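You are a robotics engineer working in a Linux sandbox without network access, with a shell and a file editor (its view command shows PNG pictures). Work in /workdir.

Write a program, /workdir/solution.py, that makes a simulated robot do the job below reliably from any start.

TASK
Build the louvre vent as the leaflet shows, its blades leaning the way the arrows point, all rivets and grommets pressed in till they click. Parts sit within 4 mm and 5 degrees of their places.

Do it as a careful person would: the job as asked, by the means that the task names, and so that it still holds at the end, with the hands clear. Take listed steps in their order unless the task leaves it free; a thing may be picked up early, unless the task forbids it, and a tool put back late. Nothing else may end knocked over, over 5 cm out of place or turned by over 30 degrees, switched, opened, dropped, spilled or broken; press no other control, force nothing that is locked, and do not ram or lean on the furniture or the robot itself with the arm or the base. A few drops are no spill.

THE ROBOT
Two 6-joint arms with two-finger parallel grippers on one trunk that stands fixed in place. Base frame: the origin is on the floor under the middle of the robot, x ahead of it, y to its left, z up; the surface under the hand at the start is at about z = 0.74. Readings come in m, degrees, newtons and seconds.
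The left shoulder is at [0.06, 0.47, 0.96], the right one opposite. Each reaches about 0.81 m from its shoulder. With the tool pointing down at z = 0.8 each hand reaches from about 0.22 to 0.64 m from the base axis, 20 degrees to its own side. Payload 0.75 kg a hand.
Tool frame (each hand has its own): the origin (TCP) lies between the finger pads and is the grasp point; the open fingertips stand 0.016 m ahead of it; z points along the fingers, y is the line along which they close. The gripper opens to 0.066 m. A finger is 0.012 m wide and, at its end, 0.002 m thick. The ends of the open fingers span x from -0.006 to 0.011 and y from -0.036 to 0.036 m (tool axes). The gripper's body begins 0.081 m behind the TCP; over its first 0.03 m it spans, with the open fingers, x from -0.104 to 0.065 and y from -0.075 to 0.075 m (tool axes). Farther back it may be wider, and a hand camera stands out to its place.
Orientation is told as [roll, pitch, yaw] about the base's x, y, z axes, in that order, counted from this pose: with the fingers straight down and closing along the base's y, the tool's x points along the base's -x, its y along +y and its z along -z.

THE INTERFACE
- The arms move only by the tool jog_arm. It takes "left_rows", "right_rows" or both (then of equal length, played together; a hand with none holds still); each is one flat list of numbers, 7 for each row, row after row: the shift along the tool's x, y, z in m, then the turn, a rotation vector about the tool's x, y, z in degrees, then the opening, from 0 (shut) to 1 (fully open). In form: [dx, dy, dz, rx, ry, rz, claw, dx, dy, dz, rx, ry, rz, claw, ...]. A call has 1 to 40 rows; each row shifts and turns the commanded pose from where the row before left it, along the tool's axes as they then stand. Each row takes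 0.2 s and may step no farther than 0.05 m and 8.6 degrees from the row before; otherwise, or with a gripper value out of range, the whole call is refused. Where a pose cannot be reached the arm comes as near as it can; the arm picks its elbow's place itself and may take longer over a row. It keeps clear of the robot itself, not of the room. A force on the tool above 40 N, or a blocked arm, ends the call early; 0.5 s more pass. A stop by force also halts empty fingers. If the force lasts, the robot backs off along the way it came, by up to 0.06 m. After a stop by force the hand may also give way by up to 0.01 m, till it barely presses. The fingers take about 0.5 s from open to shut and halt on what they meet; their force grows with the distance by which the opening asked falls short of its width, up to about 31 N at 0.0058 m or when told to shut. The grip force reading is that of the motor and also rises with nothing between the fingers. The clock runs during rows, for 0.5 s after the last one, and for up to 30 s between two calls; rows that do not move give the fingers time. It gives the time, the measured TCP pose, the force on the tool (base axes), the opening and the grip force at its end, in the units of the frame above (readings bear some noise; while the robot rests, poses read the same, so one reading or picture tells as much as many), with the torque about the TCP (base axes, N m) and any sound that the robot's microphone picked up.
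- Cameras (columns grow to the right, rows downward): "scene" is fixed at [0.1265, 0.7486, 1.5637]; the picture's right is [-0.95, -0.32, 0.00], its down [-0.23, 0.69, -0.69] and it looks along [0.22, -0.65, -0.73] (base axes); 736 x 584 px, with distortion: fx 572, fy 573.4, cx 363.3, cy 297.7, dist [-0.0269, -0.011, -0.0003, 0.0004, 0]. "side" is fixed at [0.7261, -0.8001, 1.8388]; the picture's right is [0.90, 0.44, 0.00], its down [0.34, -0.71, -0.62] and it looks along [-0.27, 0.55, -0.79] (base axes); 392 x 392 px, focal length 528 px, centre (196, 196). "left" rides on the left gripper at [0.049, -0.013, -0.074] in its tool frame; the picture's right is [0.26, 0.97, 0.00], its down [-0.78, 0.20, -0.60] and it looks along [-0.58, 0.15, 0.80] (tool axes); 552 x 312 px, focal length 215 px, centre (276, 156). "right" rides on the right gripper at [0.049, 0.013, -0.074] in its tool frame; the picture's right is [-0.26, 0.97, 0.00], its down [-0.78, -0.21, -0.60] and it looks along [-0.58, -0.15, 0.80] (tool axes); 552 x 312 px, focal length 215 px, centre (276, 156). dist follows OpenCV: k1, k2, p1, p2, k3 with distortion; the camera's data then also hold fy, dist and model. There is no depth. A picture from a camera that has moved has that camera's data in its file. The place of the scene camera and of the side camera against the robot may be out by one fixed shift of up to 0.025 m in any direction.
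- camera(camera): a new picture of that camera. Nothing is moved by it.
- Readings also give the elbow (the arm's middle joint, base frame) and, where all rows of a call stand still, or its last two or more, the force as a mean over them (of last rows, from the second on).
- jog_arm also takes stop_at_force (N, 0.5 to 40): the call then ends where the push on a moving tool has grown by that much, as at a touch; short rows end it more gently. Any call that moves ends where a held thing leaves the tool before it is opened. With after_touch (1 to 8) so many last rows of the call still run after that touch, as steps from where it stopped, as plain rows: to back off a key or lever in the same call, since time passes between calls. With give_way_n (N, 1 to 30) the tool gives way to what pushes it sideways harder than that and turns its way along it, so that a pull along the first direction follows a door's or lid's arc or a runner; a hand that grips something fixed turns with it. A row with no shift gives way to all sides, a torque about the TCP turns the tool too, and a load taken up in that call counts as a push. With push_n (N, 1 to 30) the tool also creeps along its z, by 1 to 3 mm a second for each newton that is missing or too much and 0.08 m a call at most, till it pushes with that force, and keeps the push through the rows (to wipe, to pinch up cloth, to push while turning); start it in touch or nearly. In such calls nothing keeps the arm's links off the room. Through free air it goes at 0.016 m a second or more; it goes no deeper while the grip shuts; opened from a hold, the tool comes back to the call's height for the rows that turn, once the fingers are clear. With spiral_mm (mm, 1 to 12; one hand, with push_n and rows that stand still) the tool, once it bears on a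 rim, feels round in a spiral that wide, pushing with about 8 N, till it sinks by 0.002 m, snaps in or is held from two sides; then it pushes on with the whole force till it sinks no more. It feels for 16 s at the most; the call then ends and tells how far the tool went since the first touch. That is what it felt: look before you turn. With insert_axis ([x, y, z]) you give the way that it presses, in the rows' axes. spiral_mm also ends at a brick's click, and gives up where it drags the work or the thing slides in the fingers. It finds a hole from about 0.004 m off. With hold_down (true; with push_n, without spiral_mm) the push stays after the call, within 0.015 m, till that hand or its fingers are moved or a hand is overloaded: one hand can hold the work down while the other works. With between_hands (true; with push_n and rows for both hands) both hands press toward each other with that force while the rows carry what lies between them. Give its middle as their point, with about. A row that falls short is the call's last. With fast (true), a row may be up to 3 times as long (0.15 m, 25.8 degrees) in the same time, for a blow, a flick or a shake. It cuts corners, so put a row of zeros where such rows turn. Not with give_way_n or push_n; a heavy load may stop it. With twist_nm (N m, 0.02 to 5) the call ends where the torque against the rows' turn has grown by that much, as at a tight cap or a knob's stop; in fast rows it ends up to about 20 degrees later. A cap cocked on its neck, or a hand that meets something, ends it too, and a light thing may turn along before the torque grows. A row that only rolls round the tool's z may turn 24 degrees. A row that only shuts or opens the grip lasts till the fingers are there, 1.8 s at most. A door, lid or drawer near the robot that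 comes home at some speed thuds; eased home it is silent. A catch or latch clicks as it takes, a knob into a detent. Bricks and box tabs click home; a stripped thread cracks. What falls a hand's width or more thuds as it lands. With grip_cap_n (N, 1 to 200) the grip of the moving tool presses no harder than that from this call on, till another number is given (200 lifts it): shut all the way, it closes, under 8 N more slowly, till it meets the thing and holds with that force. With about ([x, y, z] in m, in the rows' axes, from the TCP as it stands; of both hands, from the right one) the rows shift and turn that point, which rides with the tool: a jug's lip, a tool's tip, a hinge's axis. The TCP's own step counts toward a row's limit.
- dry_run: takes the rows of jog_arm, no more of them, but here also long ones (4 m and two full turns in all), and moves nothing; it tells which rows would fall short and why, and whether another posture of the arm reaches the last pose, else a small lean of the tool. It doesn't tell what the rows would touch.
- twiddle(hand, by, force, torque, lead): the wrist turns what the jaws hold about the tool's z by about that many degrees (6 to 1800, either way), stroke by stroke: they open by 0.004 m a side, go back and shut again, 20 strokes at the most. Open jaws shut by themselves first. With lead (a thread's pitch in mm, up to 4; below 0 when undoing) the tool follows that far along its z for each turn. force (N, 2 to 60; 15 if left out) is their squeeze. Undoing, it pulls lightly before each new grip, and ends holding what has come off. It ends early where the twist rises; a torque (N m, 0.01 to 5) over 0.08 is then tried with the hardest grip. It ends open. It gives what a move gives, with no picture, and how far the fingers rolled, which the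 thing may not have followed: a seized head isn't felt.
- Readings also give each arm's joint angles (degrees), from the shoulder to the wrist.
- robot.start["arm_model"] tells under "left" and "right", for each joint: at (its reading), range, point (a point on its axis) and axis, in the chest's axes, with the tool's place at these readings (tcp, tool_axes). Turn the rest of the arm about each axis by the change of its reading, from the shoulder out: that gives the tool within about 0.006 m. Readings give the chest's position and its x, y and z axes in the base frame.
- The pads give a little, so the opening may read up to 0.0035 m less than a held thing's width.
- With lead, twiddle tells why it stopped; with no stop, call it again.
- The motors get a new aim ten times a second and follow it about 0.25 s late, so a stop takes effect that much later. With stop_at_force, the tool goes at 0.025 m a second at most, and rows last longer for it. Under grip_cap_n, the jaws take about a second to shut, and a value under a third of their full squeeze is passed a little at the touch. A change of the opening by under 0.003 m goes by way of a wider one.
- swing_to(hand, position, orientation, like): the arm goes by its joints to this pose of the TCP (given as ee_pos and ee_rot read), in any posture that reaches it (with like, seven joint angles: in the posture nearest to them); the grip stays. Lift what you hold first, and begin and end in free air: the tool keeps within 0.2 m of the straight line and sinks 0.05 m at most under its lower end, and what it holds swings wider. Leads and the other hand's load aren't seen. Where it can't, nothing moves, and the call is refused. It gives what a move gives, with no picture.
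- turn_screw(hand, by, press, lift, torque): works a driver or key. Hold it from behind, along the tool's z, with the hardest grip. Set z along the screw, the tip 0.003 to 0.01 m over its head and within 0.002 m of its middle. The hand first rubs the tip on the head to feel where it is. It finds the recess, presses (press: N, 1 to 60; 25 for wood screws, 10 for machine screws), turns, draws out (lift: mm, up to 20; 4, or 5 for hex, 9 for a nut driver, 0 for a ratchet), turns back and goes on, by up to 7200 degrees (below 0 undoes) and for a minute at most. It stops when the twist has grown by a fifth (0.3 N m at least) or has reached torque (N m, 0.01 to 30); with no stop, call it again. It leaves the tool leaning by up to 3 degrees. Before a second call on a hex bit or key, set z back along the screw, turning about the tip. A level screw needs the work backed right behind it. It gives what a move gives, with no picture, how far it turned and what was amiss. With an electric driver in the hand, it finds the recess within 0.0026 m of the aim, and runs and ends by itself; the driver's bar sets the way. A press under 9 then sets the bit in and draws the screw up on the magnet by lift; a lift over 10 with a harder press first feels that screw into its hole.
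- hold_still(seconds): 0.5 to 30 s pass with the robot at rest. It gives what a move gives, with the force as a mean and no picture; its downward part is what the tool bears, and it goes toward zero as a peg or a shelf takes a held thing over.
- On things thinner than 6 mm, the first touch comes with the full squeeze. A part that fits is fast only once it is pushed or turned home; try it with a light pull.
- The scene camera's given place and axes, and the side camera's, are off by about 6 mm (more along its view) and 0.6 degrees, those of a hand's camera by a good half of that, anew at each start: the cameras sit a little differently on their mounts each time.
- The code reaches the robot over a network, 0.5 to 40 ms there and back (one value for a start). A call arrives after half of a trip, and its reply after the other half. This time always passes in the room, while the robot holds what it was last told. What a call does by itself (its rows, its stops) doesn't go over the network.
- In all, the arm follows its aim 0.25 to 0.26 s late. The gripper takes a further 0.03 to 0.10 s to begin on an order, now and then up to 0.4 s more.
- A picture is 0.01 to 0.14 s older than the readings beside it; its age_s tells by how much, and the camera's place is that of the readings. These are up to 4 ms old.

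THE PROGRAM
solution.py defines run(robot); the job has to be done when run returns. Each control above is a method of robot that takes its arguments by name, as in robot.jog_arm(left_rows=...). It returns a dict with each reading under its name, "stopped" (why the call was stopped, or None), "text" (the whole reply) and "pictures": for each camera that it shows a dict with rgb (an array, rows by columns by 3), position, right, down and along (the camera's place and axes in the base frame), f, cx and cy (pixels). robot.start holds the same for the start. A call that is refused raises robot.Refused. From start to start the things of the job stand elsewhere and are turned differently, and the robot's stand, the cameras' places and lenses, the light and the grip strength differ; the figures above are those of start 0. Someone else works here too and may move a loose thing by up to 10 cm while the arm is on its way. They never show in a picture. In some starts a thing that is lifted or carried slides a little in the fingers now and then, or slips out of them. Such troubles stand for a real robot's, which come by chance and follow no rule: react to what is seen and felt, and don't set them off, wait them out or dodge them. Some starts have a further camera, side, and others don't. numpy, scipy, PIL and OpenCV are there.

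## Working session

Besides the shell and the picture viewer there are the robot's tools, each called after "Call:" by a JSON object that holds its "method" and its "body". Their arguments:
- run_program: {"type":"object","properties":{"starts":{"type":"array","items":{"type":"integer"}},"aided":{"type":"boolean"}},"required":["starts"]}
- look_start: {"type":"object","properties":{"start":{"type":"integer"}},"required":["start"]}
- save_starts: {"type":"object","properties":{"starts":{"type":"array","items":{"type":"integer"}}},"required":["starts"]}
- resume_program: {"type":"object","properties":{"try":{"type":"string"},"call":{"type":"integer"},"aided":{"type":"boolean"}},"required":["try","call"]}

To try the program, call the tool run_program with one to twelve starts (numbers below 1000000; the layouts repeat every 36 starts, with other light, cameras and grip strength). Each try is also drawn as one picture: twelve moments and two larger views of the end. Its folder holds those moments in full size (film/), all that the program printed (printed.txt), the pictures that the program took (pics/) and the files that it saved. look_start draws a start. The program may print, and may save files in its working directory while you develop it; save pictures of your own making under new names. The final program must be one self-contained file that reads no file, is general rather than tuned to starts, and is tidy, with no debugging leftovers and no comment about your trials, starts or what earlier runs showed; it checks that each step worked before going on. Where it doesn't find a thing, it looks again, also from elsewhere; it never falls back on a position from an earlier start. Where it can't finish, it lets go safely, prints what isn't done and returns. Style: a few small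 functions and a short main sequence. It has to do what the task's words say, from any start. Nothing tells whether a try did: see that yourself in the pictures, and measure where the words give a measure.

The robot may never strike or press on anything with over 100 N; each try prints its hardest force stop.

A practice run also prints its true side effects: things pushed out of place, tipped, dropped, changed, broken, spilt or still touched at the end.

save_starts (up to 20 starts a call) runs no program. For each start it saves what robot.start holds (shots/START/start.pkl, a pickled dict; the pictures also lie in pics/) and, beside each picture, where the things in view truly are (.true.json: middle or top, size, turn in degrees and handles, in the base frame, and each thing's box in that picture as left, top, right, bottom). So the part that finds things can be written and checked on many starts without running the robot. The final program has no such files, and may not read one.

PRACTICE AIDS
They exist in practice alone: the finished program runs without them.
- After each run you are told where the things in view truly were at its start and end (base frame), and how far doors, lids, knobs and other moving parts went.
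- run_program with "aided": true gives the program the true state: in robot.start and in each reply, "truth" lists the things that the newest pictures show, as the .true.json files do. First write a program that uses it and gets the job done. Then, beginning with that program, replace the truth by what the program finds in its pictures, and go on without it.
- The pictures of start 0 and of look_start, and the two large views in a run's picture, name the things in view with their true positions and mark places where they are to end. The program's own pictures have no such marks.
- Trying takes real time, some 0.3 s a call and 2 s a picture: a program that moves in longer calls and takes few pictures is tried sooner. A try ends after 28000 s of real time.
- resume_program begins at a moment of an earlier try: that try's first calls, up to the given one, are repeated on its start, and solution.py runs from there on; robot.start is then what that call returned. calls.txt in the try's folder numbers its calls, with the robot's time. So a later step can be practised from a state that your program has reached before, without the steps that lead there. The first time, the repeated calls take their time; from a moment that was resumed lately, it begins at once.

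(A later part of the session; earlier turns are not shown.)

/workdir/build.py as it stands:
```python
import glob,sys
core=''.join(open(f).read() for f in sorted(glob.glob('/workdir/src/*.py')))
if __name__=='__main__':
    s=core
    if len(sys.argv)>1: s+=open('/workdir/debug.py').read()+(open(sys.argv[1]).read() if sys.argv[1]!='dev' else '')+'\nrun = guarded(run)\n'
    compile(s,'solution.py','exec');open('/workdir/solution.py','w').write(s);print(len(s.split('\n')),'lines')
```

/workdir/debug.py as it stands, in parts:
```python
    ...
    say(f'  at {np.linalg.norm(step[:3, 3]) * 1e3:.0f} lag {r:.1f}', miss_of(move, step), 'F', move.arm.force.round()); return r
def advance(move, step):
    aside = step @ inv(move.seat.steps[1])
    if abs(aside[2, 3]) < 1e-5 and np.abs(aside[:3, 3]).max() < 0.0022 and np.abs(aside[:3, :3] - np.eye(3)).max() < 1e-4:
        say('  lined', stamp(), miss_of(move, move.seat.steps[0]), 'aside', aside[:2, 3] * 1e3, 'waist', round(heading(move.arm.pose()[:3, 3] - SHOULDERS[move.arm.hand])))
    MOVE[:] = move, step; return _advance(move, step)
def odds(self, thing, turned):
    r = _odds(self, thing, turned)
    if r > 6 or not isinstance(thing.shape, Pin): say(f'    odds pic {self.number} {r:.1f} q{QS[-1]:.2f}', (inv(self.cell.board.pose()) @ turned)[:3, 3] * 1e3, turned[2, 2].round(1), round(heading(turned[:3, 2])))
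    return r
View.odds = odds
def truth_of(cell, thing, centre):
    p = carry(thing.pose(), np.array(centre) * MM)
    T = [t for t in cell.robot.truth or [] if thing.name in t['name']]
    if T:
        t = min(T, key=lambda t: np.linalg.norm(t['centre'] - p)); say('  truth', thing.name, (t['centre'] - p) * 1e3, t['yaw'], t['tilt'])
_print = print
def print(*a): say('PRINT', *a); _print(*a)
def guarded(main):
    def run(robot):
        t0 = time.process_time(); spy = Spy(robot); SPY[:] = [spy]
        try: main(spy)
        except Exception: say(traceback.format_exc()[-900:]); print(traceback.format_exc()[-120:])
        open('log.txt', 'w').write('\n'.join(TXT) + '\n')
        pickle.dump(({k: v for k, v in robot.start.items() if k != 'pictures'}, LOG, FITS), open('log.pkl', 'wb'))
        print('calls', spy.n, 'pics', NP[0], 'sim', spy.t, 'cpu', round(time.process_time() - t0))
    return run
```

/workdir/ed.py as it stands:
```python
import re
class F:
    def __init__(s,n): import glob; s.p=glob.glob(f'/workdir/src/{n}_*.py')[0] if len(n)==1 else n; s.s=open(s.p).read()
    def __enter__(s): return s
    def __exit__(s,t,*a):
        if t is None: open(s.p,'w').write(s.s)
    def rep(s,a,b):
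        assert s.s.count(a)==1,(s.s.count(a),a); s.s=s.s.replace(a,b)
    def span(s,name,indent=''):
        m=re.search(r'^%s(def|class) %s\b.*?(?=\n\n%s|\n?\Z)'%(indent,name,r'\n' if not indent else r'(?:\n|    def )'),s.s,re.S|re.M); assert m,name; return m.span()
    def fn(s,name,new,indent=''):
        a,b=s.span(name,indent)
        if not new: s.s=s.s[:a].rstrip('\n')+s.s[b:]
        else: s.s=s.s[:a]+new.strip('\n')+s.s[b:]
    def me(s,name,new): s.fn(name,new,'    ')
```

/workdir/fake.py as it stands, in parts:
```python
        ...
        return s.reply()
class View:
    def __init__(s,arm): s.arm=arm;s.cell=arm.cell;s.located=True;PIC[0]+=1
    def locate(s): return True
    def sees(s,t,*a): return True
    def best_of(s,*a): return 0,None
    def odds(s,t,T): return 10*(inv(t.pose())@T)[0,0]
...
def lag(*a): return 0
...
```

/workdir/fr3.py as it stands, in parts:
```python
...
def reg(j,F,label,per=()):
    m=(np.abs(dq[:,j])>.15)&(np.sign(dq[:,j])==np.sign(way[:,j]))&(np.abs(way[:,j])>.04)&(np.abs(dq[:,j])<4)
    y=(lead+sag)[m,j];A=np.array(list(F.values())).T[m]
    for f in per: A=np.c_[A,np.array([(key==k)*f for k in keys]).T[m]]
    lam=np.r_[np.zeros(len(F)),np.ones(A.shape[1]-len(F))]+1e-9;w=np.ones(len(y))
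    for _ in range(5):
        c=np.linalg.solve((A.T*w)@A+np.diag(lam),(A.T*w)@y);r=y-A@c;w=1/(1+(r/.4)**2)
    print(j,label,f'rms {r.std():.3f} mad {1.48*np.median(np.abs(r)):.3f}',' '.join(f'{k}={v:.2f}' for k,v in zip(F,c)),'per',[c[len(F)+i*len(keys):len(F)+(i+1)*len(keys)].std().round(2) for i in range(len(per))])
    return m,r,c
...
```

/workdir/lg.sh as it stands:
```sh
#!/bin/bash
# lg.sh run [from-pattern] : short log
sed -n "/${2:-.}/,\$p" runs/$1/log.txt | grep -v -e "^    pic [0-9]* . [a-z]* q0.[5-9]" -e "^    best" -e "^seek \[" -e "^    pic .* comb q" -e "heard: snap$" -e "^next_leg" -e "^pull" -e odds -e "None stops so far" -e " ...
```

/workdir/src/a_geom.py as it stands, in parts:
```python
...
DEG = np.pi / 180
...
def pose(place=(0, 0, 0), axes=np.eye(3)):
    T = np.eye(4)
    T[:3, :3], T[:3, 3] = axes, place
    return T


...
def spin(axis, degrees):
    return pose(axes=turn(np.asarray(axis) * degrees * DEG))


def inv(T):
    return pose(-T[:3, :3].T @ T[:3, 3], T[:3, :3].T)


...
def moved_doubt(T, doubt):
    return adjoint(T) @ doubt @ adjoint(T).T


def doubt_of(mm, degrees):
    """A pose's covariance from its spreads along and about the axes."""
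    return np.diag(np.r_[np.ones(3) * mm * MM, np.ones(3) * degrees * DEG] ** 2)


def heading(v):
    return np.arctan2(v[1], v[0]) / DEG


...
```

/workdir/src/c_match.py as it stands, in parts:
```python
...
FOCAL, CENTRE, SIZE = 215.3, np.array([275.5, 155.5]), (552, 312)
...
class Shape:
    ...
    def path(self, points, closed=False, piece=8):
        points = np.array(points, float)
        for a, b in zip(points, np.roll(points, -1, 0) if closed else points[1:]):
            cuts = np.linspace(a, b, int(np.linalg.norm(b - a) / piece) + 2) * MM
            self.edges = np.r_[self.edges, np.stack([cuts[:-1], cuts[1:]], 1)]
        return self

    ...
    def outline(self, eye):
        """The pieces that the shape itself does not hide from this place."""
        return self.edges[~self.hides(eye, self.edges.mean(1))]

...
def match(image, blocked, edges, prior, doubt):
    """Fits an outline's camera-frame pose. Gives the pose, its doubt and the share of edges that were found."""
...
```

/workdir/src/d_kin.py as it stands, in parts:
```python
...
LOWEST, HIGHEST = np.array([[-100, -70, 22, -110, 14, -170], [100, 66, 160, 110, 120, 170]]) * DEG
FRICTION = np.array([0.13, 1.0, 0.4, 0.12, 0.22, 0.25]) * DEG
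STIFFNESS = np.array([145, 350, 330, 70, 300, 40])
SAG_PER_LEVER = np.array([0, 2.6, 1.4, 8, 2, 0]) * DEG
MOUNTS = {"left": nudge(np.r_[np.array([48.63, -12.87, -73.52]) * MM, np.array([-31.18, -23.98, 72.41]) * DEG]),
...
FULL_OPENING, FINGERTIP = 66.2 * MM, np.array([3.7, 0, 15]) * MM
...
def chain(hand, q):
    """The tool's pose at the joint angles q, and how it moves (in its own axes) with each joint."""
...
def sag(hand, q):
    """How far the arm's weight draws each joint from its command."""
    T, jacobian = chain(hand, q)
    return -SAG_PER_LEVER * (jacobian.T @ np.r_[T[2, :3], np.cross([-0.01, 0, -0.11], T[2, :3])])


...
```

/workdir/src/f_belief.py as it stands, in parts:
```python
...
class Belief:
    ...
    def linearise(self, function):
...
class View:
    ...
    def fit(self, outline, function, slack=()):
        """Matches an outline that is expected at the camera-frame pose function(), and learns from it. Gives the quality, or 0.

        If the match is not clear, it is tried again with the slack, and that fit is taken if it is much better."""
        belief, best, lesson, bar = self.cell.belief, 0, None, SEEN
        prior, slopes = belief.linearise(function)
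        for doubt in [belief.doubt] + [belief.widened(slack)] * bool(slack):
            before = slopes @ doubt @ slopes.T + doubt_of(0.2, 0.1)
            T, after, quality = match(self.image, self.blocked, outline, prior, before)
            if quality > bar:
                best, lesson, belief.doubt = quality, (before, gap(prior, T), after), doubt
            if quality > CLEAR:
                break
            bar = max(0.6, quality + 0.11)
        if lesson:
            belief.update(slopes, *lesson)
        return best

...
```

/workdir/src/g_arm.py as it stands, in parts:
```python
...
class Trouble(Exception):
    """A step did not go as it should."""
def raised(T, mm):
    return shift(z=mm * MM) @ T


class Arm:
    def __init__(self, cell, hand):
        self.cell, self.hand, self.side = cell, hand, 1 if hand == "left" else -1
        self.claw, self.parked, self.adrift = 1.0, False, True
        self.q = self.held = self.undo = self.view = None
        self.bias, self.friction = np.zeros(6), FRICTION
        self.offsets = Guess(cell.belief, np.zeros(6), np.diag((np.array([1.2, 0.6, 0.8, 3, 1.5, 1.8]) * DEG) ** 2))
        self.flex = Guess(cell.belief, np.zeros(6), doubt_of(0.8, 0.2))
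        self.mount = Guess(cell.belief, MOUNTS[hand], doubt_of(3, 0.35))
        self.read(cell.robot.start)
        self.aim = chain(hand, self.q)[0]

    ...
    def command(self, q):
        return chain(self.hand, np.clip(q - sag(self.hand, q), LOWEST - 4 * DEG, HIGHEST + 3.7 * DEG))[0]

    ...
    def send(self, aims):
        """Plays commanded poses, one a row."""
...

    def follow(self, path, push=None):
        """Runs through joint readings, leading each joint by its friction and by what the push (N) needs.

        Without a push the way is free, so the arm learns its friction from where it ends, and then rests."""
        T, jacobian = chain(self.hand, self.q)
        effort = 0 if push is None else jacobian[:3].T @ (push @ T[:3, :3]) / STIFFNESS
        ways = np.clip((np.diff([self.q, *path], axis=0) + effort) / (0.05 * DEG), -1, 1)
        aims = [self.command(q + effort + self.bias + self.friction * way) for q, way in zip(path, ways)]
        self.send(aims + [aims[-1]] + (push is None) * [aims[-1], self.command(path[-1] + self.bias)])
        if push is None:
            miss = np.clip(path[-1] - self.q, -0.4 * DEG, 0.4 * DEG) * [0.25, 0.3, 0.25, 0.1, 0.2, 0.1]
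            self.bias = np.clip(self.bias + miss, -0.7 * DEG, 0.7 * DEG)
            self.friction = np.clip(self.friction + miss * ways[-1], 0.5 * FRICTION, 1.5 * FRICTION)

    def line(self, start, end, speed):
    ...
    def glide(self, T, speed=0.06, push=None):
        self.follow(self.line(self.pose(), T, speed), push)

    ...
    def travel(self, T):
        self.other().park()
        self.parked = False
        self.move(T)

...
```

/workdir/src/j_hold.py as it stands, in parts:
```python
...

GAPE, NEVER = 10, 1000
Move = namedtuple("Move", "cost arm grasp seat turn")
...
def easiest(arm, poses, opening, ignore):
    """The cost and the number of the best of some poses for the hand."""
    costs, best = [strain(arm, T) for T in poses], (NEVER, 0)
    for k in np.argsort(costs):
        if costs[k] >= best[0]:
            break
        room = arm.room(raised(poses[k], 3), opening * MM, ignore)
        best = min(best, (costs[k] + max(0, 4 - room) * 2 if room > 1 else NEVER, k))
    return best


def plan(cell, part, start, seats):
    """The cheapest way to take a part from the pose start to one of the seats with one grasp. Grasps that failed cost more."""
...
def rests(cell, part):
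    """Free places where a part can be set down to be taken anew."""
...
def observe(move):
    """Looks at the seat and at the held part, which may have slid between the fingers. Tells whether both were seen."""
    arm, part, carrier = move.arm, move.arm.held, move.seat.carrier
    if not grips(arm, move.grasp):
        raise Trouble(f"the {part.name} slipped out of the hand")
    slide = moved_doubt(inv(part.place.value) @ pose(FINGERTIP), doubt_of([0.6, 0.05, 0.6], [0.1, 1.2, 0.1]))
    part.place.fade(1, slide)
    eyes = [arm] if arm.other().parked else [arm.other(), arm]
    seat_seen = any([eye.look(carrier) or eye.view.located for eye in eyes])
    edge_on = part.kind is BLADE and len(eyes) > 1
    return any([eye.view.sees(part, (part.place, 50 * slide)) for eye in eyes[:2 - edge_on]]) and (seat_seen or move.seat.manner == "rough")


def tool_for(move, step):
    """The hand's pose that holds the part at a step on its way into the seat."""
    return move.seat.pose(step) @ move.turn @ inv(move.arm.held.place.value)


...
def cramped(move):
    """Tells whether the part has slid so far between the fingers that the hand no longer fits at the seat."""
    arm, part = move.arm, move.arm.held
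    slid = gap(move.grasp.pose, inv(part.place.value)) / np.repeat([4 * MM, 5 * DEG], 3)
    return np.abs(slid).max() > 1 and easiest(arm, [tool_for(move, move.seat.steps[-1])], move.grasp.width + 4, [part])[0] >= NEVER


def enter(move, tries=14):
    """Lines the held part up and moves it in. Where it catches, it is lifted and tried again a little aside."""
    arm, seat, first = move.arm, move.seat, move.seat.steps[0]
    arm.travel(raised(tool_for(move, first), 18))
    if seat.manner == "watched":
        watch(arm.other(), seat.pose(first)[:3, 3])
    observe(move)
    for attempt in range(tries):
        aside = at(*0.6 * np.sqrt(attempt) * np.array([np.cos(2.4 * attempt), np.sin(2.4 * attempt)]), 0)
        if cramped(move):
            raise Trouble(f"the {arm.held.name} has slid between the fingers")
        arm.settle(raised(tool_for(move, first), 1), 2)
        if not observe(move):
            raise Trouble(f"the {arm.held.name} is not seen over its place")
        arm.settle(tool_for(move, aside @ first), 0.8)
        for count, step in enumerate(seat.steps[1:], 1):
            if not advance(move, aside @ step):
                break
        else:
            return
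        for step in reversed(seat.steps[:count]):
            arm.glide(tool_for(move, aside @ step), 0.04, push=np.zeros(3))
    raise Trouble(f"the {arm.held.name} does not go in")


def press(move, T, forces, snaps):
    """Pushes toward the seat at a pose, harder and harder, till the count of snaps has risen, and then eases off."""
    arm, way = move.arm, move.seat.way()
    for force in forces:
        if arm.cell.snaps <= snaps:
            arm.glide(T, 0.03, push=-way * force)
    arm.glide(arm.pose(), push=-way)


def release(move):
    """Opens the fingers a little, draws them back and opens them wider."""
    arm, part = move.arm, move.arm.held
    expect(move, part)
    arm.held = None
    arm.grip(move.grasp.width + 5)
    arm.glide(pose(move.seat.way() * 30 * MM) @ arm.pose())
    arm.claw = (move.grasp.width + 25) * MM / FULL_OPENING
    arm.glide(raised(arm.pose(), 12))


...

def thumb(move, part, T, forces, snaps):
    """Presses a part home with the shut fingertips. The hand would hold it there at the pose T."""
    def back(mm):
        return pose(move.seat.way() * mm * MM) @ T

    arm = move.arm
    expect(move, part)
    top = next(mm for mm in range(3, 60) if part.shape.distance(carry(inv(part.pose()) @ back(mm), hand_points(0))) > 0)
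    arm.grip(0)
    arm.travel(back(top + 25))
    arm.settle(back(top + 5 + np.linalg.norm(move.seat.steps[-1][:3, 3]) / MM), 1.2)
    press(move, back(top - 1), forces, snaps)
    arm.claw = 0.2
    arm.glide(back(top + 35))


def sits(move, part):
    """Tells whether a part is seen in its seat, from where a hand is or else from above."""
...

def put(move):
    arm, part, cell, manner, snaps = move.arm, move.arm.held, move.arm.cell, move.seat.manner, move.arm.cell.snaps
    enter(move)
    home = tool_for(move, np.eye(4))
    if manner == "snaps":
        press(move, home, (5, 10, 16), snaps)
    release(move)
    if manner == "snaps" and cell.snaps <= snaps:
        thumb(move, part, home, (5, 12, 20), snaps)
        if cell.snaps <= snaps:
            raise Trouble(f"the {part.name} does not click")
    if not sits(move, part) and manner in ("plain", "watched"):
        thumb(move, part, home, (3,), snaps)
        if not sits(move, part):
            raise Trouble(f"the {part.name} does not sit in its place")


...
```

```bash
cd /workdir && ./lg.sh 016_start53 "frame left" | head -120
```

```text
next_move [759 t1362] frame left cost 6.6 lean 10>10 from [9.4 284.5 0.8] to [0 0 53] final True
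take_hold [767 t1385] True frame opening 22.5 err [-0.5 -0.4 -0.1 -0.1 -0.1 0]
cramped [772 t1399] False [-0.2 -0.1 -0.3 -0.7 0.1 0.2]
 lined [780 t1411] [1.2 -0.6 0.2 -0.1 -0.2 0]
 at 14 lag 1.9 [-1.5 0.9 -3.7 0.2 0.5 -0.3] F [-2 3 0]
 at 14 lag 2.1 [-2.1 -1 -5.1 -0.1 0.5 0.2] F [5 -10 -3]
 at 9 lag 1.9 [-2 -1.2 -2.4 0.3 0.4 -0.1] F [5 -7 -1]
 at 9 lag 2.8 [-3.1 -0.3 -1.4 0.3 0.2 -0.3] F [-10 8 0]
 at 9 lag 2.6 [-3 -0.1 -1.8 0.4 0.3 -0.3] F [-10 8 2]
 at 5 lag 4.2 [-2.6 0.4 1.5 0.1 -1.4 -0.3] F [-13 11 4]
 at 5 lag 4.1 [-2.5 0.5 1.5 0 -1.4 -0.3] F [-4 3 8]
cramped [806 t1435] False [1.9 -0.1 -1 -1 1.1 0.4]
 lined [812 t1442] [-0.8 0.6 -0.7 0.1 0.1 -0.2] aside [-0.4 0.4]
 at 14 lag 1.9 [-1.3 0.6 -3 0.3 0.3 -0.5] F [1 -1 0]
 at 14 lag 1.6 [-0.8 -1.7 -0.3 0 0 -0.1] F [7 -8 -4]
 at 9 lag 1.5 [-1.2 -1.4 0.5 -0.1 0 -0.1] F [6 -7 -3]
 at 9 lag 2.0 [-2 -0.3 -2.5 0.1 0.3 -0.3] F [-5 6 0]
 at 5 lag 1.9 [-2 0 -2.5 0.2 0.1 -0.3] F [-6 5 -1]
 at 5 lag 0.4 [-0.1 0.5 -1 0.1 0.2 0] F [6 -7 -3]
 at 3 lag 0.7 [0.1 0.7 -1.3 0.1 -0.1 -0.1] F [4 -4 -1]
 sitlag 1.5
sits [837 t1465] True frame [-0.4 0.1 0.4 -0.4 0.2 0.1]
next_move [837 t1465] rivet left cost 5.7 lean 50>50 from [-150.8 189.5 14] to [93.7 -61.7 12] final True
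take_hold [846 t1490] True rivet opening 13.7 err [-0.1 0.3 0.2 -0.2 -0.1 0]
cramped [849 t1498] False [0.9 0.1 0.4 -0.1 0.1 -0.1]
 lined [855 t1507] [-0.6 -0.5 -0.5 -0.1 0.1 -0.2]
 at 8 lag 3.9 [0.9 -0.8 3.8 -0.6 -0.2 0.2] F [2 -2 2]
 at 8 lag 2.7 [-0.1 -1.3 2.6 -0.3 -0.1 0.2] F [4 -3 5]
 at 5 lag 3.8 [0.7 -1.5 3.7 -0.4 0 0] F [-7 5 2]
 at 5 lag 2.9 [1.6 -1.4 2.8 -0.4 -0.4 0] F [1 -1 9]
cramped [861 t1513] False [1.1 0 0.1 0 0.3 -0.2]
 lined [866 t1519] [0.5 0.4 -0.1 0 -0.1 0] aside [-0.4 0.4]
 at 8 lag 3.7 [0.6 0.2 3.7 -0.3 -0.4 0] F [0 0 4]
 at 8 lag 3.6 [0.7 0 3.5 -0.1 -0.2 0.4] F [-6 6 6]
cramped [869 t1522] False [0.8 -0.1 -0.1 0 1.5 -0.2]
 lined [875 t1529] [0.5 -0.8 1.3 -0.2 0 0.1] aside [0.1 -0.8]
 at 8 lag 2.5 [0.1 -0.1 2.5 -0.1 0 0] F [-5 3 3]
 at 5 lag 4.1 [0.2 -0.3 4.1 -0.1 -0.2 -0.1] F [0 1 2]
 at 5 lag 3.3 [0.8 -0.5 3.2 -0.3 -0.2 0.1] F [-3 4 8]
cramped [880 t1535] False [0.9 -0.1 -0.6 0.1 1.7 -0.3]
 lined [885 t1541] [-0.2 0.8 -0.8 0.2 0 0] aside [0.6 0.8]
 at 8 lag 2.9 [-0.1 -0.9 2.9 -0.1 -0.2 0] F [-6 4 3]
 at 8 lag 0.9 [-0.8 -0.8 0.5 -0.4 -0.1 0] F [4 -4 6]
 at 5 lag 3.6 [-0.6 -1 3.5 -0.1 -0.1 -0.2] F [-7 5 3]
 at 5 lag 3.0 [0.9 -1.1 2.9 -0.5 -0.3 0.2] F [1 -2 7]
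cramped [891 t1547] False [0.5 -0.1 -0.5 0.1 3.8 -0.3]
 lined [894 t1550] [-1.5 -0.7 -1.1 -0.2 0 0] aside [-1.2 -0.2]
 at 8 lag 3.5 [-0.1 -1.5 3.4 -0.4 -0.3 -0.2] F [2 -1 2]
 at 8 lag 3.3 [0.2 -1.5 3.3 -0.5 -0.1 0.3] F [-1 1 8]
cramped [897 t1553] False [0.3 -0.1 -1.1 0.2 5 -0.4]
 lined [900 t1556] [0.9 -1.1 0 0.1 0 -0.4] aside [1.1 -0.7]
 at 8 lag 1.8 [0.3 -1.1 1.8 -0.2 -0.2 -0.4] F [2 -2 3]
 at 5 lag 2.9 [0.1 -0.8 2.8 -0.3 0.1 0] F [2 -2 4]
 at 5 lag 2.4 [0.6 -0.9 2.4 -0.6 0 0.1] F [2 -2 9]
thumb [910 t1569] 
TROUBLE [918 t1579] put the rivet does not click
PRINT the rivet does not click; that was attempt 1
recover [918 t1579] 
 pic 318 l rivet q0.33/0.50 [0 0 0 0 0 0]
 pic 331 r frame q0.44 [0 0 0 0 0 0]
 pic 341 r frame q0.42 [0 0 0 0 0 0]
seek [1002 t1856] [[90.0, -60.0, -254.0, 1.0, 0]]
TROUBLE [1002 t1856] bring the rivet was not found
PRINT the rivet was not found; that was attempt 2
recover [1002 t1856] 
 pic 360 r frame q0.49 [0.1 0 -0.4 0 0 0]
 pic 374 r frame q0.37 [0 0 0 0 0 0]
^^^
```

```bash
cd /workdir && cat > drift.py <<'E'
import glob,re,sys,numpy as np
np.set_printoptions(precision=1,suppress=True,linewidth=200)
first={}
for d in sorted(glob.glob(f'runs/01[456]_*')):
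    out=[];cur=None
    for l in open(d+'/log.txt'):
        m=re.match(r'next_move -> \[call \d+ t(\d+)\] (\w+) (\w+) cost \S+ lean (\d+)>(\d+).*final (\w+)',l)
        if m: cur=[m[2],m[3],m[4],m[5],[]];out.append(cur)
        m=re.match(r'cramped -> .*?\] \w+ \[(.*)\]',l)
        if m and cur: cur[4].append(np.array(m[1].split(),float))
    for n,h,a,b,L in out:
        if n in('rivet','grommet') and L:
            ray=np.array([-.48,.13 if h=='left' else -.13,.87]);L=np.array(L);perp=np.array([.87,0,.48])
            first.setdefault((n,h),[]).append((L[0,:3]@ray,L[0,:3]@perp,L[0,1]))
            if len(L)>3: print(d[5:],n,h,a,b,'ray',L[:,:3]@ray,'\n      perp',L[:,:3]@perp,'ry',L[-1,4])
for k,v in first.items(): print(k,len(v),np.mean(v,0),np.std(v,0))
E
python3 drift.py
```

```text
015_start102 rivet right 40 40 ray [-1.2 -2.  -2.8 -3.4 -3.7] 
      perp [1.2 1.3 1.4 1.6 1.6] ry -1.8
015_start74 rivet left 42 50 ray [-0.4 -0.4 -0.4 -0.3 -0.  -0.1  0.1  0.4  0.6  0.8  0.9  1. ] 
      perp [-0.  -0.  -0.5 -0.4 -0.4 -0.3 -0.4 -0.5 -0.5 -0.5 -0.4 -0.4] ry -4.0
015_start74 rivet left 42 50 ray [-0.4 -0.3 -0.3 -0.3  0.  -0.1  0.2  0.4] 
      perp [-1.4 -1.3 -1.5 -1.5 -1.5 -1.3 -1.4 -1.4] ry -4.6
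015_start75 rivet left 30 30 ray [-1.  -1.6 -2.2 -2.8 -3.3 -3.7 -4.2 -4.6 -4.9 -5. ] 
      perp [0.8 0.8 1.1 1.4 1.7 1.9 2.6 2.8 2.9 2.9] ry -7.8
015_start80 rivet right 40 39 ray [-0.5 -1.3 -2.  -2.5 -3.1] 
      perp [ 0.1 -0.1 -0.4 -0.5 -0.5] ry 5.4
015_start83 rivet left 41 50 ray [0.3 0.1 0.3 0.3 0.4] 
      perp [1.  1.2 0.6 0.4 0.2] ry 2.7
015_start85 rivet right 40 40 ray [-1.  -1.7 -2.1 -2.5 -2.2 -2.3 -2.4 -2.4 -2.2 -2.2 -2.2 -2.3 -2.4 -2.3] 
      perp [ 1.2  1.1  1.1  1.1 -1.2 -1.2 -1.2 -1.2 -1.6 -1.5 -1.5 -1.5 -1.3 -1.4] ry 10.5
015_start98 grommet right 40 40 ray [0.3 0.7 0.9 1.2 1.3 1.5 1.5 1.5] 
      perp [1.  1.1 1.2 1.1 1.1 1.2 1.2 1.2] ry -3.9
016_start41 grommet right 50 50 ray [0.3 0.7 1.2 1.6 2.2 2.6 2.7 2.9 3.1 3.1 3.2 3.4 3.5 3.5 3.6 3.6 3.5 3.5] 
      perp [1.1 1.2 1.3 1.3 1.3 1.4 1.4 1.4 1.5 1.4 1.5 1.4 1.4 1.4 1.4 1.5 1.5 1.5] ry -3.0
016_start53 rivet left 50 50 ray [-0.1 -0.4 -0.5 -1.  -0.7 -1.1] 
      perp [ 1.   1.   0.6  0.5  0.2 -0.3] ry 5.0
('rivet', 'left') 157 [-0.4  0.2 -0.1] [0.7 0.9 0.3]
('grommet', 'right') 42 [-0.3  0.4  0.3] [0.8 0.8 0.2]
('grommet', 'left') 62 [-0.4  0.5 -0.1] [0.6 0.8 0.1]
('rivet', 'right') 16 [-0.6 -0.2  0.1] [0.5 1.7 0.3]
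```

```bash
cd /workdir && sed -n '/pic 76 l grommet/,/TROUBLE/p' runs/016_start41/log.txt | cut -c1-150 | head -80; cat dev.py | head -60; cat sh.py
```

```text
    pic 76 l grommet q0.14/0.24 [0. 0. 0. 0. 0. 0.]
seek [call 378 t672] grommet
    pic 77 l all q0.73 [-0.4 -0.8 -1.   0.  -0.   0. ]
    pic 78 r all q0.71 [-0.6  0.9  0.4  0.1  0.1 -0. ]
    pic 79 r all q0.70 [ 0.1  0.1 -0.1 -0.   0.  -0. ]
    pic 80 r all q0.69 [-0.2  0.3  0.5  0.1 -0.1  0. ]
    pic 81 r all q0.70 [-0.3  0.7 -0.8  0.1  0.1 -0.1]
    odds pic 81 11.3 q0.48 [-107.8 -201.4    7.1] 1.0 149
    odds pic 81 8.0 q0.47 [-108.9 -204.7    9.9] -0.0 4
    odds pic 81 10.6 q0.52 [-110.3 -204.7    9.3] 0.4 -3
    odds pic 81 7.1 q0.47 [-110.9 -202.8   13.1] -0.4 0
    odds pic 81 6.5 q0.44 [-110.4 -204.2    9.9] -0.0 23
    odds pic 81 8.0 q0.46 [-109.7 -206.4   13.1] -0.4 20
    odds pic 81 11.8 q0.54 [-109.3 -203.5   13.2] -0.4 40
    odds pic 81 10.8 q0.51 [-110.2 -204.5   13.2] -0.4 59
    odds pic 81 6.1 q0.43 [-106.2 -207.    10. ] -0.0 83
    odds pic 81 8.6 q0.51 [-106.3 -206.6    9.4] 0.4 86
    odds pic 81 10.1 q0.46 [-107.4 -206.4   13.2] -0.4 80
    odds pic 81 7.3 q0.48 [-104.6 -208.3    9.9] 0.0 100
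    odds pic 81 6.1 q0.47 [-105.5 -206.5    9.4] 0.4 96
    odds pic 81 6.9 q0.42 [-102.4 -208.6   13.2] -0.4 99
    odds pic 81 6.1 q0.44 [-102.  -206.2    9.4] 0.4 137
    odds pic 81 7.2 q0.43 [-102.  -204.2    9.9] -0.0 161
    odds pic 81 6.7 q0.46 [-101.3 -205.7   13.1] -0.4 162
    odds pic 81 8.2 q0.48 [-102.5 -201.3    9.9] 0.0 176
    odds pic 81 6.4 q0.44 [-101.8 -201.7    9.4] 0.4 174
    odds pic 81 7.5 q0.43 [-101.1 -199.5   10. ] 0.0 -162
    odds pic 81 6.7 q0.48 [-101.1 -202.6    9.3] 0.4 -157
    odds pic 81 7.8 q0.52 [-102.4 -199.3    9.4] 0.4 -142
    odds pic 81 6.9 q0.46 [-102.7 -198.6    9.9] -0.0 -117
    odds pic 81 7.8 q0.43 [-104.1 -198.5   13.1] -0.4 -119
    odds pic 81 8.0 q0.52 [-104.2 -197.4    9.9] -0.0 -106
    odds pic 81 7.2 q0.48 [-105.1 -198.     9.4] 0.4 -102
    odds pic 81 8.0 q0.47 [-104.9 -197.6   13.1] -0.4 -98
    odds pic 81 9.9 q0.47 [-106.6 -196.7    9.4] 0.4 -84
    odds pic 81 6.7 q0.44 [-106.7 -197.7   13.1] -0.4 -82
    odds pic 81 9.1 q0.50 [-108.1 -197.8    9.4] 0.4 -63
    odds pic 81 7.0 q0.45 [-108.2 -198.8   13.1] -0.4 -63
    odds pic 81 8.4 q0.48 [-107.9 -200.6    9.4] 0.4 -34
    odds pic 81 8.2 q0.48 [-110.2 -200.9    9.9] 0.0 -20
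    odds pic 81 6.4 q0.42 [-109.3 -201.5    9.4] 0.4 -16
    odds pic 81 10.3 q0.50 [-111.5 -206.1   17.1] 1.0 137
    odds pic 81 8.3 q0.44 [-109.  -204.5   21.1] -1.0 156
    odds pic 81 7.3 q0.49 [-115.1 -205.7   19.9] 0.0 1
    odds pic 81 8.1 q0.46 [-114.1 -205.8   19.4] 0.4 -3
    odds pic 81 7.7 q0.46 [-116.6 -204.4   23.2] -0.4 3
    odds pic 81 8.8 q0.44 [-113.5 -207.5   20. ] -0.0 21
    odds pic 81 8.2 q0.45 [-113.9 -209.5   20. ] 0.0 45
    odds pic 81 7.2 q0.44 [-113.4 -209.2   19.4] 0.4 43
    odds pic 81 8.3 q0.45 [-114.9 -210.2   23.1] -0.4 41
    odds pic 81 6.6 q0.44 [-111.5 -213.7   19.3] 0.4 55
    odds pic 81 9.7 q0.42 [-110.6 -212.7   23.1] -0.4 57
    odds pic 81 6.6 q0.44 [-109.8 -210.6   20. ] -0.0 80
    odds pic 81 11.2 q0.49 [-109.5 -210.4   19.5] 0.4 87
    odds pic 81 8.2 q0.43 [-111.3 -211.5   23.1] -0.4 78
    odds pic 81 8.1 q0.46 [-109.2 -210.4   19.4] 0.4 93
    odds pic 81 6.3 q0.40 [-107.4 -210.9   23.3] -0.4 107
    odds pic 81 7.2 q0.41 [-106.6 -213.6   23.1] -0.4 116
    odds pic 81 8.3 q0.43 [-105.4 -212.3   19.3] 0.4 140
    odds pic 81 8.2 q0.48 [-109.1 -210.5   23. ] -0.4 141
    odds pic 81 6.9 q0.45 [-106.1 -208.1   19.9] -0.0 167
    odds pic 81 13.0 q0.50 [-106.7 -207.5   23.1] -0.4 158
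    odds pic 81 10.4 q0.48 [-105.9 -205.9   19.9] -0.0 173
    odds pic 81 7.3 q0.44 [-105.2 -205.9   19.4] 0.4 173
    odds pic 81 8.7 q0.41 [-104.2 -204.1   20. ] 0.0 -162
    odds pic 81 8.0 q0.45 [-104.5 -207.7   19.3] 0.4 -159
    odds pic 81 7.3 q0.45 [-104.9 -202.3   20. ] 0.0 -142
    odds pic 81 6.3 q0.43 [-103.3 -208.1   19.3] 0.4 -132
    odds pic 81 9.5 q0.50 [-108.7 -203.1   19.3] 0.4 -127
    odds pic 81 7.4 q0.46 [-107.3 -202.5   23.1] -0.4 -121
    odds pic 81 9.1 q0.48 [-107.2 -201.1   20. ] 0.0 -102
    odds pic 81 10.5 q0.49 [-108.2 -204.6   19.3] 0.4 -103
    odds pic 81 12.7 q0.51 [-108.3 -201.    23.2] -0.4 -95
    odds pic 81 7.8 q0.47 [-109.4 -200.3   20. ] -0.0 -83
    odds pic 81 8.8 q0.48 [-110.7 -201.9   19.4] 0.4 -84
    odds pic 81 9.3 q0.50 [-109.1 -201.7   23.2] -0.4 -84
    odds pic 81 6.5 q0.42 [-111.9 -200.8   20. ] 0.0 -64
    odds pic 81 6.8 q0.43 [-112.5 -202.6   19.4] 0.4 -67
    odds pic 81 6.8 q0.45 [-113.3 -203.6   19.9] 0.0 -39
    odds pic 81 9.0 q0.44 [-111.3 -204.9   19.4] 0.4 -35
import pickle,time
exec(open('src/a_geom.py').read()+open('src/c_match.py').read())
np.set_printoptions(precision=2,suppress=True,linewidth=200)
def campose(c):
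    U,_,V=np.linalg.svd(np.array([c['right'],c['down'],c['along']]).T); return pose(c['position'],U@V)
def toolpose(h,r): return pose(r[h+'_ee_pos'],Rotation.from_euler('xyz',r[h+'_ee_rot'],degrees=True).as_matrix()@np.diag([-1.,1,-1]))
def roughmask(h):
    m=np.zeros((312,552),np.uint8)
    for poly in([(205,118),(216,140),(185,312),(0,312),(0,200)],[(335,82),(552,92),(552,312),(450,312),(335,112)]):
        poly=np.array(poly)
        if h=='left': poly[:,0]=552-poly[:,0]
        cv2.fillPoly(m,[poly],1)
    return m>0
def draw(rgb,items,blocked=None,s=2,gamma=.75,others=()):
    im=cv2.resize((255*(rgb[:,:,::-1]/255.)**gamma).astype(np.uint8),None,fx=s,fy=s,interpolation=cv2.INTER_CUBIC)
    if blocked is None: blocked=np.zeros(rgb.shape[:2],bool)
    img=np.zeros(rgb.shape,np.float32)
    for k,(S,T) in enumerate(items):
        S=in_sight(S,T,list(others)+[it for j,it in enumerate(items) if j!=k]);pr=Probes(img,blocked,S,T,4) if len(S.edges) else None
        if pr is None: continue
        for e in project(carry(T,S.edges[pr.index])):
            a,b=(e+.5)*s-.5; a,b=a*.8+b*.2,a*.2+b*.8
            cv2.line(im,tuple((a*16).astype(int).tolist()),tuple((b*16).astype(int).tolist()),[(0,255,0),(255,0,255),(255,255,0),(0,0,255)][k%4],1,cv2.LINE_AA,4)
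    return im
def sheet(ims,cols,out='tmp/a.png'):
    ims=list(ims)
    while len(ims)%cols: ims.append(np.zeros_like(ims[0]))
    cv2.imwrite(out,np.vstack([np.hstack(ims[r:r+cols]) for r in range(0,len(ims),cols)]))
def rectify(rgb,T,o,u,v,ur,vr,s=4,gamma=.6,grid=10):
    "T body->camera; plane through o (mm) spanned by u,v"
    uu,vv=np.meshgrid(np.arange(ur[0],ur[1],1/s),np.arange(vr[1],vr[0],-1/s))
    P=(np.array(o)+uu[...,None]*np.array(u)+vv[...,None]*np.array(v))*MM
    im=cv2.remap((255*(rgb[:,:,::-1]/255.)**gamma).astype(np.uint8),project(carry(T,P)).astype(np.float32),None,cv2.INTER_CUBIC)
    for a in range(int(np.ceil(ur[0]/grid))*grid,int(ur[1]),grid):
        for b in range(int(np.ceil(vr[0]/grid))*grid,int(vr[1]),grid):
            cv2.circle(im,(int((a-ur[0])*s),int((vr[1]-b)*s)),1,(0,255,0),-1)
        if a%(2*grid)==0: cv2.putText(im,str(a),(int((a-ur[0])*s)-10,12),0,.4,(255,255,255),1)
    for b in range(int(np.ceil(vr[0]/grid))*grid,int(vr[1]),grid):
        if b%(2*grid)==0: cv2.putText(im,str(b),(0,int((vr[1]-b)*s)+4),0,.4,(255,255,255),1)
    return im
def stack(ims,out='tmp/a.png',axis=0):
    w=max(i.shape[1-axis] for i in ims)
    ims=[cv2.copyMakeBorder(i,0,(w-i.shape[0])*axis,0,(w-i.shape[1])*(1-axis),0) for i in ims]
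    im=np.concatenate(ims,axis); cv2.imwrite(out,im); return im
# sh.py run cols scale picnos... : pictures with fitted outlines
exec(open('dv.py').read())
d,start,LOG,FITS,pics=load(sys.argv[1]);S={'board':board_shape(),'housing':housing_shape(),**{k.name:k.shape for k in(GROMMET,RIVET,SCREEN,COMB,BLADE,FRAME)}}
ims=[]
for a in sys.argv[4:]:
    n=int(a.rstrip('r'));F=[f for f in FITS if f[0]==n and f[2] in S and a[-1]!='r'];rgb=rgb_of(pics[n])
    im=draw(rgb,[(S[f[2]].seen_from(inv(f[5])[:3,3]),f[5]) for f in F],finger_mask(F[0][7],F[0][6]) if F else None,s=float(sys.argv[3]),gamma=.65)
    cv2.putText(im,f'{n} '+' '.join(f'{f[2]}{f[3]:.2f}' for f in F),(3,14),0,.5,(0,255,255));ims.append(im)
sheet(ims,int(sys.argv[2]))
```

View /workdir/runs/016_start41/film.png

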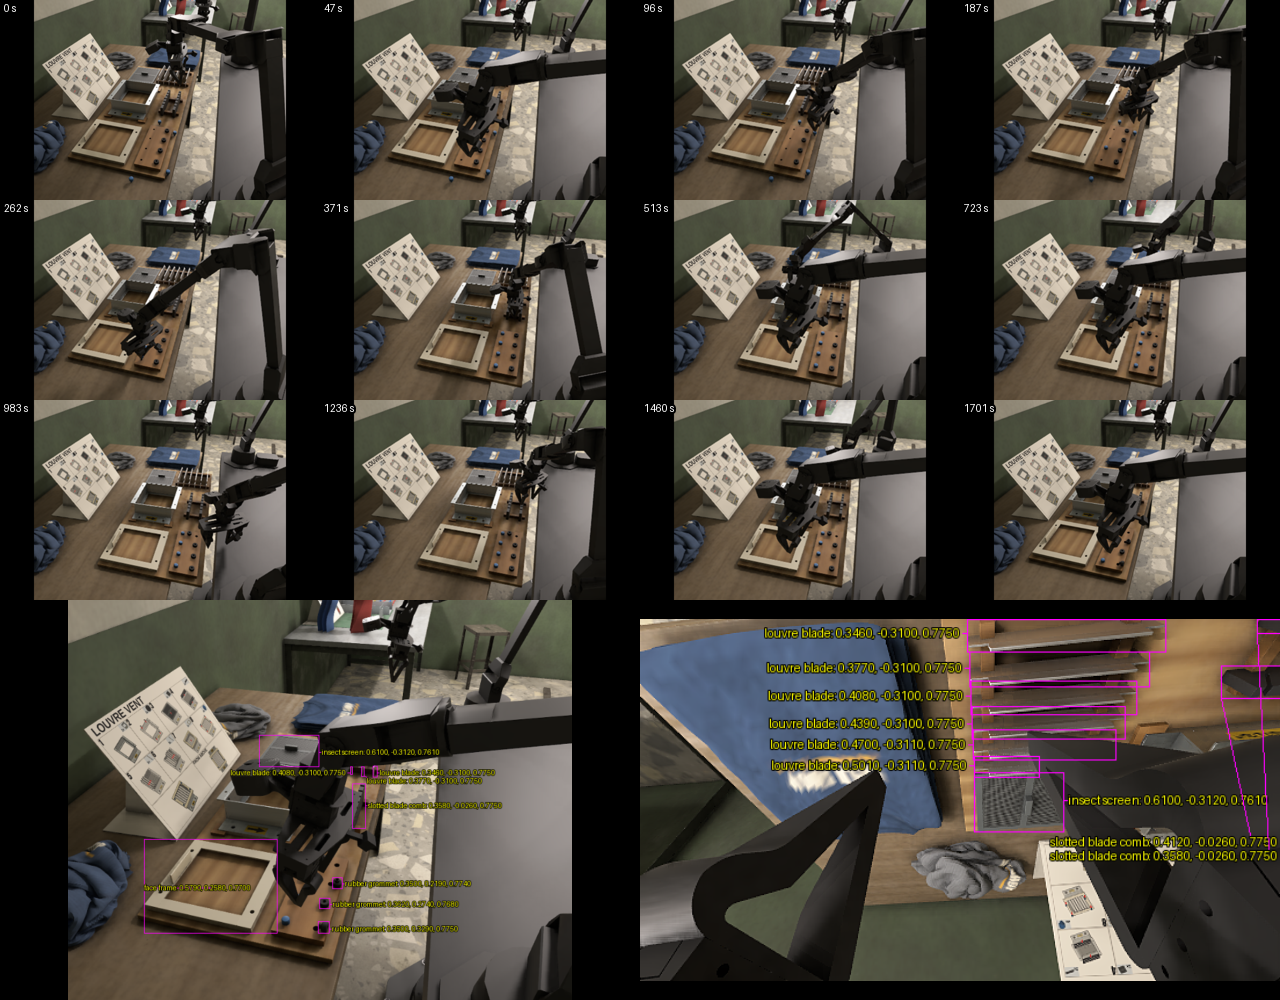

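```bash
cd /workdir && cp -r src tmp/src_016b && cat > e1.py <<'E'
from ed import F
with F('d') as f:
    f.rep("FRICTION = np.array([0.13, 1.0, 0.4, 0.12, 0.22, 0.25]) * DEG","FRICTION, FRICTION_PER_SAG = np.array([0.14, 0.54, 0.39, 0.1, 0.22, 0.2]) * DEG, np.array([0, 0.44, 0, 0, 0, 0])")
    f.rep("[0, 2.6, 1.4, 8, 2, 0]","[0, 2.95, 1.25, 6.5, 2, 0]")
with F('g') as f:
    f.rep("        self.bias, self.friction = np.zeros(6), FRICTION\n","        self.bias = np.zeros(6)\n")
    f.me('follow','''
    def follow(self, path, push=None):
        """Runs through joint readings, leading each joint by its friction and by what the push (N) needs.

        Without a push the way is free, so the arm learns its bias from where it ends, and then rests."""
        T, jacobian = chain(self.hand, self.q)
        effort = 0 if push is None else jacobian[:3].T @ (push @ T[:3, :3]) / STIFFNESS
        ways = np.clip((np.diff([self.q, *path], axis=0) + effort) / (0.05 * DEG), -1, 1)
        aims = [self.command(q + effort + self.bias + way * (FRICTION + FRICTION_PER_SAG * np.abs(sag(self.hand, q)))) for q, way in zip(path, ways)]
        self.send(aims + [aims[-1]] + (push is None) * [aims[-1], self.command(path[-1] + self.bias)])
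        if push is None:
            miss = np.clip(path[-1] - self.q, -0.4 * DEG, 0.4 * DEG) * [0.25, 0.25, 0.2, 0.1, 0.2, 0.1]
            self.bias = np.clip(self.bias + miss, -0.7 * DEG, 0.7 * DEG)
''')
with F('f') as f:
    f.rep("""        prior, slopes = belief.linearise(function)
        for doubt in""","""        prior, slopes = belief.linearise(function)
        for doubt in""")
    f.rep("            before = slopes @ doubt @ slopes.T + doubt_of(0.2, 0.1)\n            T, after","            before = slopes @ doubt @ slopes.T + doubt_of(0.2, 0.1) + blur_doubt(outline, prior)\n            T, after")
    f.rep('''class View:''','''def blur_doubt(outline, T):
    """Blur makes a small thing at the camera-frame pose T look a little larger or smaller, as if it lay nearer or farther."""
    eye, size = inv(T)[:3, 3], np.ptp(outline.reshape(-1, 3), axis=0).max() if len(outline) else 1
    along = np.r_[eye, 0, 0, 0] * min(1.5 * np.linalg.norm(eye) / size / FOCAL, 0.06) * (size < 0.03)
    return np.outer(along, along)


class View:''')
with F('j') as f:
    f.rep("GAPE, NEVER = 10, 1000","GAPE, TIGHT, NEVER = 10, 200, 1000")
    f.rep("(costs[k] + max(0, 4 - room) * 2 if room > 1 else NEVER, k))","(costs[k] + 2 * max(0, 4 - room) + TIGHT * (room < 1) if room > -3 else NEVER, k))")
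    f.fn('next_move','''
def next_move(cell, part, seats, unknown=100):
    """Plans the move to a seat or, where that is much easier, to a resting place. What follows that costs unknown at the most."""
    best = plan(cell, part, part.pose(), seats)
    for rest in rests(cell, part) if best.cost > 12 else ():
        first = plan(cell, part, part.pose(), [rest])
        if first.cost + 5 < best.cost and np.abs(rest.pose() - part.pose())[:3] .max() > 0.05:
            cost = first.cost + min(plan(cell, part, rest.pose(), seats).cost, unknown) + 5
            best = first._replace(cost=cost) if cost < best.cost else best
    return best
'''.replace(" .max()",".max()"))
    f.rep("""    for _ in range(5):
        move = next_move(cell, part, seats)""","""    for leg in range(5):
        move = next_move(cell, part, seats, 100 + 60 * leg)""")
    f.rep("[part])[0] >= NEVER","[part])[0] >= TIGHT")
    f.rep("""    slide = moved_doubt(inv(part.place.value) @ pose(FINGERTIP), doubt_of([0.6, 0.05, 0.6], [0.1, 1.2, 0.1]))
""","""    plumb = pose(FINGERTIP) @ spin(Y, heading(arm.pose()[2, [2, 0]]))
    slide = moved_doubt(inv(part.place.value) @ plumb, doubt_of([0.15 if part.kind.is_pin else 0.6, 0.05, 0.6], [0.1, 1.2, 0.1]))
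""")
    f.fn('advance','''
def advance(move, step):
    """Moves the held part on by a step, with a light push if need be. Tells whether it got there without catching."""
    arm, seat, T = move.arm, move.seat, tool_for(move, step)
    for force in (0, 3):
        arm.glide(T, 0.02, push=-seat.way() * force)
        if seat.manner == "watched" or force:
            observe(move)
        if lag(arm.held, seat.pose(step) @ move.turn, seat.way()) < 2.8 or arm.cell.snaps > 0:
            return True
    return False


def press(move, T, forces):
    """Pushes toward the seat at a pose, harder and harder, till a pin has snapped in, and then eases off."""
    arm, way = move.arm, move.seat.way()
    for force in forces:
        if arm.cell.snaps <= 0:
            arm.glide(T, 0.03, push=-way * force)
    arm.glide(arm.pose(), push=-way)


def snap_in(move):
    """Presses the held pin home. Tells whether it has snapped in, or at least stands deep in its hole."""
    pin, seat = move.arm.held, move.seat
    press(move, tool_for(move, np.eye(4)), (5, 10, 16))
    return move.arm.cell.snaps > 0 or observe(move) and lag(pin, seat.pose() @ move.turn, seat.way()) < 0.55 * pin.shape.stem
''')
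    a=f.s.rindex("def press(move, T, forces, snaps)");b=f.s.index("def release(")
    f.s=f.s[:a]+f.s[b:]
    f.rep('''        for count, step in enumerate(seat.steps[1:], 1):
            if not advance(move, aside @ step):
                break
        else:
            return
        for step in reversed(seat.steps[:count]):
''','''        passed = [first, *itertools.takewhile(lambda step: advance(move, aside @ step), seat.steps[1:])]
        if len(passed) == len(seat.steps) and (seat.manner != "snaps" or snap_in(move)):
            return
        for step in reversed(passed):
''')
    f.rep("""    arm.travel(raised(tool_for(move, first), 18))
    if seat.manner""","""    arm.travel(raised(tool_for(move, first), 18))
    arm.cell.snaps = 0
    if seat.manner""")
    f.rep("def thumb(move, part, T, forces, snaps):","def thumb(move, part, T, forces):")
    f.rep("press(move, back(top - 1), forces, snaps)","press(move, back(top - 1), forces)")
    f.fn('put','''
def put(move):
    part, cell, manner = move.arm.held, move.arm.cell, move.seat.manner
    enter(move)
    home = tool_for(move, np.eye(4))
    release(move)
    if manner == "snaps" and cell.snaps <= 0:
        thumb(move, part, home, (5, 12, 20))
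        if cell.snaps <= 0:
            raise Trouble(f"the {part.name} does not click")
    if not sits(move, part) and manner in ("plain", "watched"):
        thumb(move, part, home, (3,))
        if not sits(move, part):
            raise Trouble(f"the {part.name} does not sit in its place")
''')
E
python3 e1.py && python3 build.py dev && cat fake.py dv.py truth.py
```

```text
1691 lines
# offline stand-in: ideal arms, perfect sight. Checks code paths, clearances, reach and time.
src=open('offl.py').read();exec(src[:src.index('OUT=[]')])
class Fake:
    Refused=RuntimeError
    def __init__(s,start):
        s.start=start;s.t=0;s.n=0;s.cmd={};s.open={'left':.066,'right':.066};s.low=[];s.cell=None
        s.T={h:pose(start[h+'_ee_pos'],Rotation.from_euler('xyz',start[h+'_ee_rot'],degrees=True).as_matrix()@DOWN) for h in s.open}
    def reply(s,text=''):
        r={'stopped':None,'text':text}
        for h,T in s.T.items(): r.update({h+'_ee_pos':T[:3,3],h+'_ee_rot':Rotation.from_matrix(T[:3,:3]@DOWN).as_euler('xyz',degrees=True),h+'_opening':s.open[h],h+'_wrist_force':[0,0,0]})
        return r
    def go(s,h):
        q=joints_for(h,s.cmd[h]);q=q+sag(h,q+sag(h,q));p=joints_for(h,s.T[h]);s.T[h]=chain(h,np.clip(p,q-FRICTION,q+FRICTION))[0]
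    def swing_to(s,hand,position,orientation,like):
        s.cmd[hand]=pose(position,Rotation.from_euler('xyz',orientation,degrees=True).as_matrix()@DOWN);s.go(hand);s.t+=1.5;return s.reply()
    def jog_arm(s,**k):
        h='left' if 'left_rows' in k else 'right';s.n+=1;s.t+=.5;o='left' if h=='right' else 'right'
        for row in np.reshape(k[h+'_rows'],(-1,7)):
            s.cmd[h]=s.cmd[h]@nudge(np.r_[row[:3],row[3:6]*DEG]);s.go(h);s.open[h]=row[6]*FULL_OPENING;s.t+=.2
            s.low.append((HAND_SHAPE.distance(carry(inv(s.T[o])@s.T[h],hand_points(.06))),s.n))
        return s.reply()
class View:
    def __init__(s,arm): s.arm=arm;s.cell=arm.cell;s.located=True;PIC[0]+=1
    def locate(s): return True
    def sees(s,t,*a): return True
    def best_of(s,*a): return 0,None
    def odds(s,t,T): return 10*(inv(t.pose())@T)[0,0]
PIC=[0]
def calibrate(arm): arm.swing(joints_for(arm.hand, hand_pose((0.36, arm.side * 0.17, 1.04), 0, 15)))
def find_housing(cell,a): pass
def seek(cell,*parts):
    for p in parts:
        if p.lost(): p.place.value=free(cell,p,holes(cell))[0].place
def grips(arm,g): return True
def slide_board(cell,goal,w): cell.board.place.value=inv(cell.table.pose())@goal()
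def lag(*a): return 0
_press=press
def press(move,T,forces,snaps): _press(move,T,forces[:1],snaps);move.arm.cell.snaps+=1
_watch=watch
def watch(arm,point):
    _watch(arm,point);e=arm.eye();d=point-e[:3,3];W.append(f'{arm.hand[0]}{np.linalg.norm(d)*100:.0f}/{np.arccos(-unit(d)[2])/DEG:.0f}/{heading(d):.0f}')
if __name__=='__main__':
  for s in map(int,sys.argv[1:]):
    cell=setup(s);f=Fake(cell.robot.start);cell.robot=f;Cell_=Cell;Cell=lambda r:cell;W=[];PIC[0]=0;t0=time.time()
    try: run(f)
    except Trouble as e: print('TROUBLE',e)
    Cell=Cell_;print(s,f'sim {f.t:.0f} calls {f.n} pics {PIC[0]} nearest hands {min(f.low)[0]*1e3:.0f}@{min(f.low)[1]} cpu {time.time()-t0:.0f}',' '.join(W),flush=True)
import pickle,glob,json,sys,time,build
exec(build.core)
np.set_printoptions(precision=2,suppress=True,linewidth=200)
_d=open('/workdir/dev.py').read();exec(_d[_d.index('def campose'):])
def load(run):
    d=f'/workdir/runs/{run}';start,LOG,FITS=pickle.load(open(d+'/log.pkl','rb'))
    pics=[f for f in sorted(glob.glob(d+'/pics/*.png'),key=lambda f:int(f.split('/')[-1].split('_')[0])) if not f.split('/')[-1].startswith('000_')]
    return d,start,LOG,FITS,[None]+pics
def rgb_of(f): return cv2.imread(f)[:,:,::-1].copy()
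def aims(LOG):
    A={}
    for n,(name,k,r) in enumerate(LOG):
        if isinstance(r,str): continue
        if name=='swing_to': A[k['hand']]=pose(k['position'],Rotation.from_euler('xyz',k['orientation'],degrees=True).as_matrix()@DOWN)
        for h in('left','right'):
            for row in np.reshape(k.get(h+'_rows',[]),(-1,7)): A[h]=A[h]@nudge(np.r_[row[:3],row[3:6]*DEG])
        yield n+1,name,k,r,dict(A)
import json,glob,pickle,numpy as np
def things(s):
    out=[]
    for f in glob.glob(f'/workdir/shots/{s}/pics/*.true.json'):
        for t in json.load(open(f))['things']:
            if not any(o['name']==t['name'] and o['centre']==t['centre'] for o in out): out.append(t)
    return out
if __name__=='__main__':
  for s in range(36):
    T=things(s)
    d=pickle.load(open(f'shots/{s}/start.pkl','rb'))
    names=sorted(set(t['name'] for t in T))
    print('START',s,list(d['pictures']),d['left_ee_pos'],d['right_ee_pos'],d['chest position'], np.round(d['pictures']['scene']['position'],2))
    for n in names:
        L=[t for t in T if t['name']==n]
        if n=='louvre blade': L=sorted(L,key=lambda t:t['centre'][0]); L=[L[0],L[-1]]
        print('  ',n[:12],' '.join(f"{t['centre'][0]:.3f},{t['centre'][1]:.3f},{t['centre'][2]:.3f}/{t['yaw']:.0f}"+(f"t{t['tilt']}" if t['tilt'] else '') for t in L))
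```

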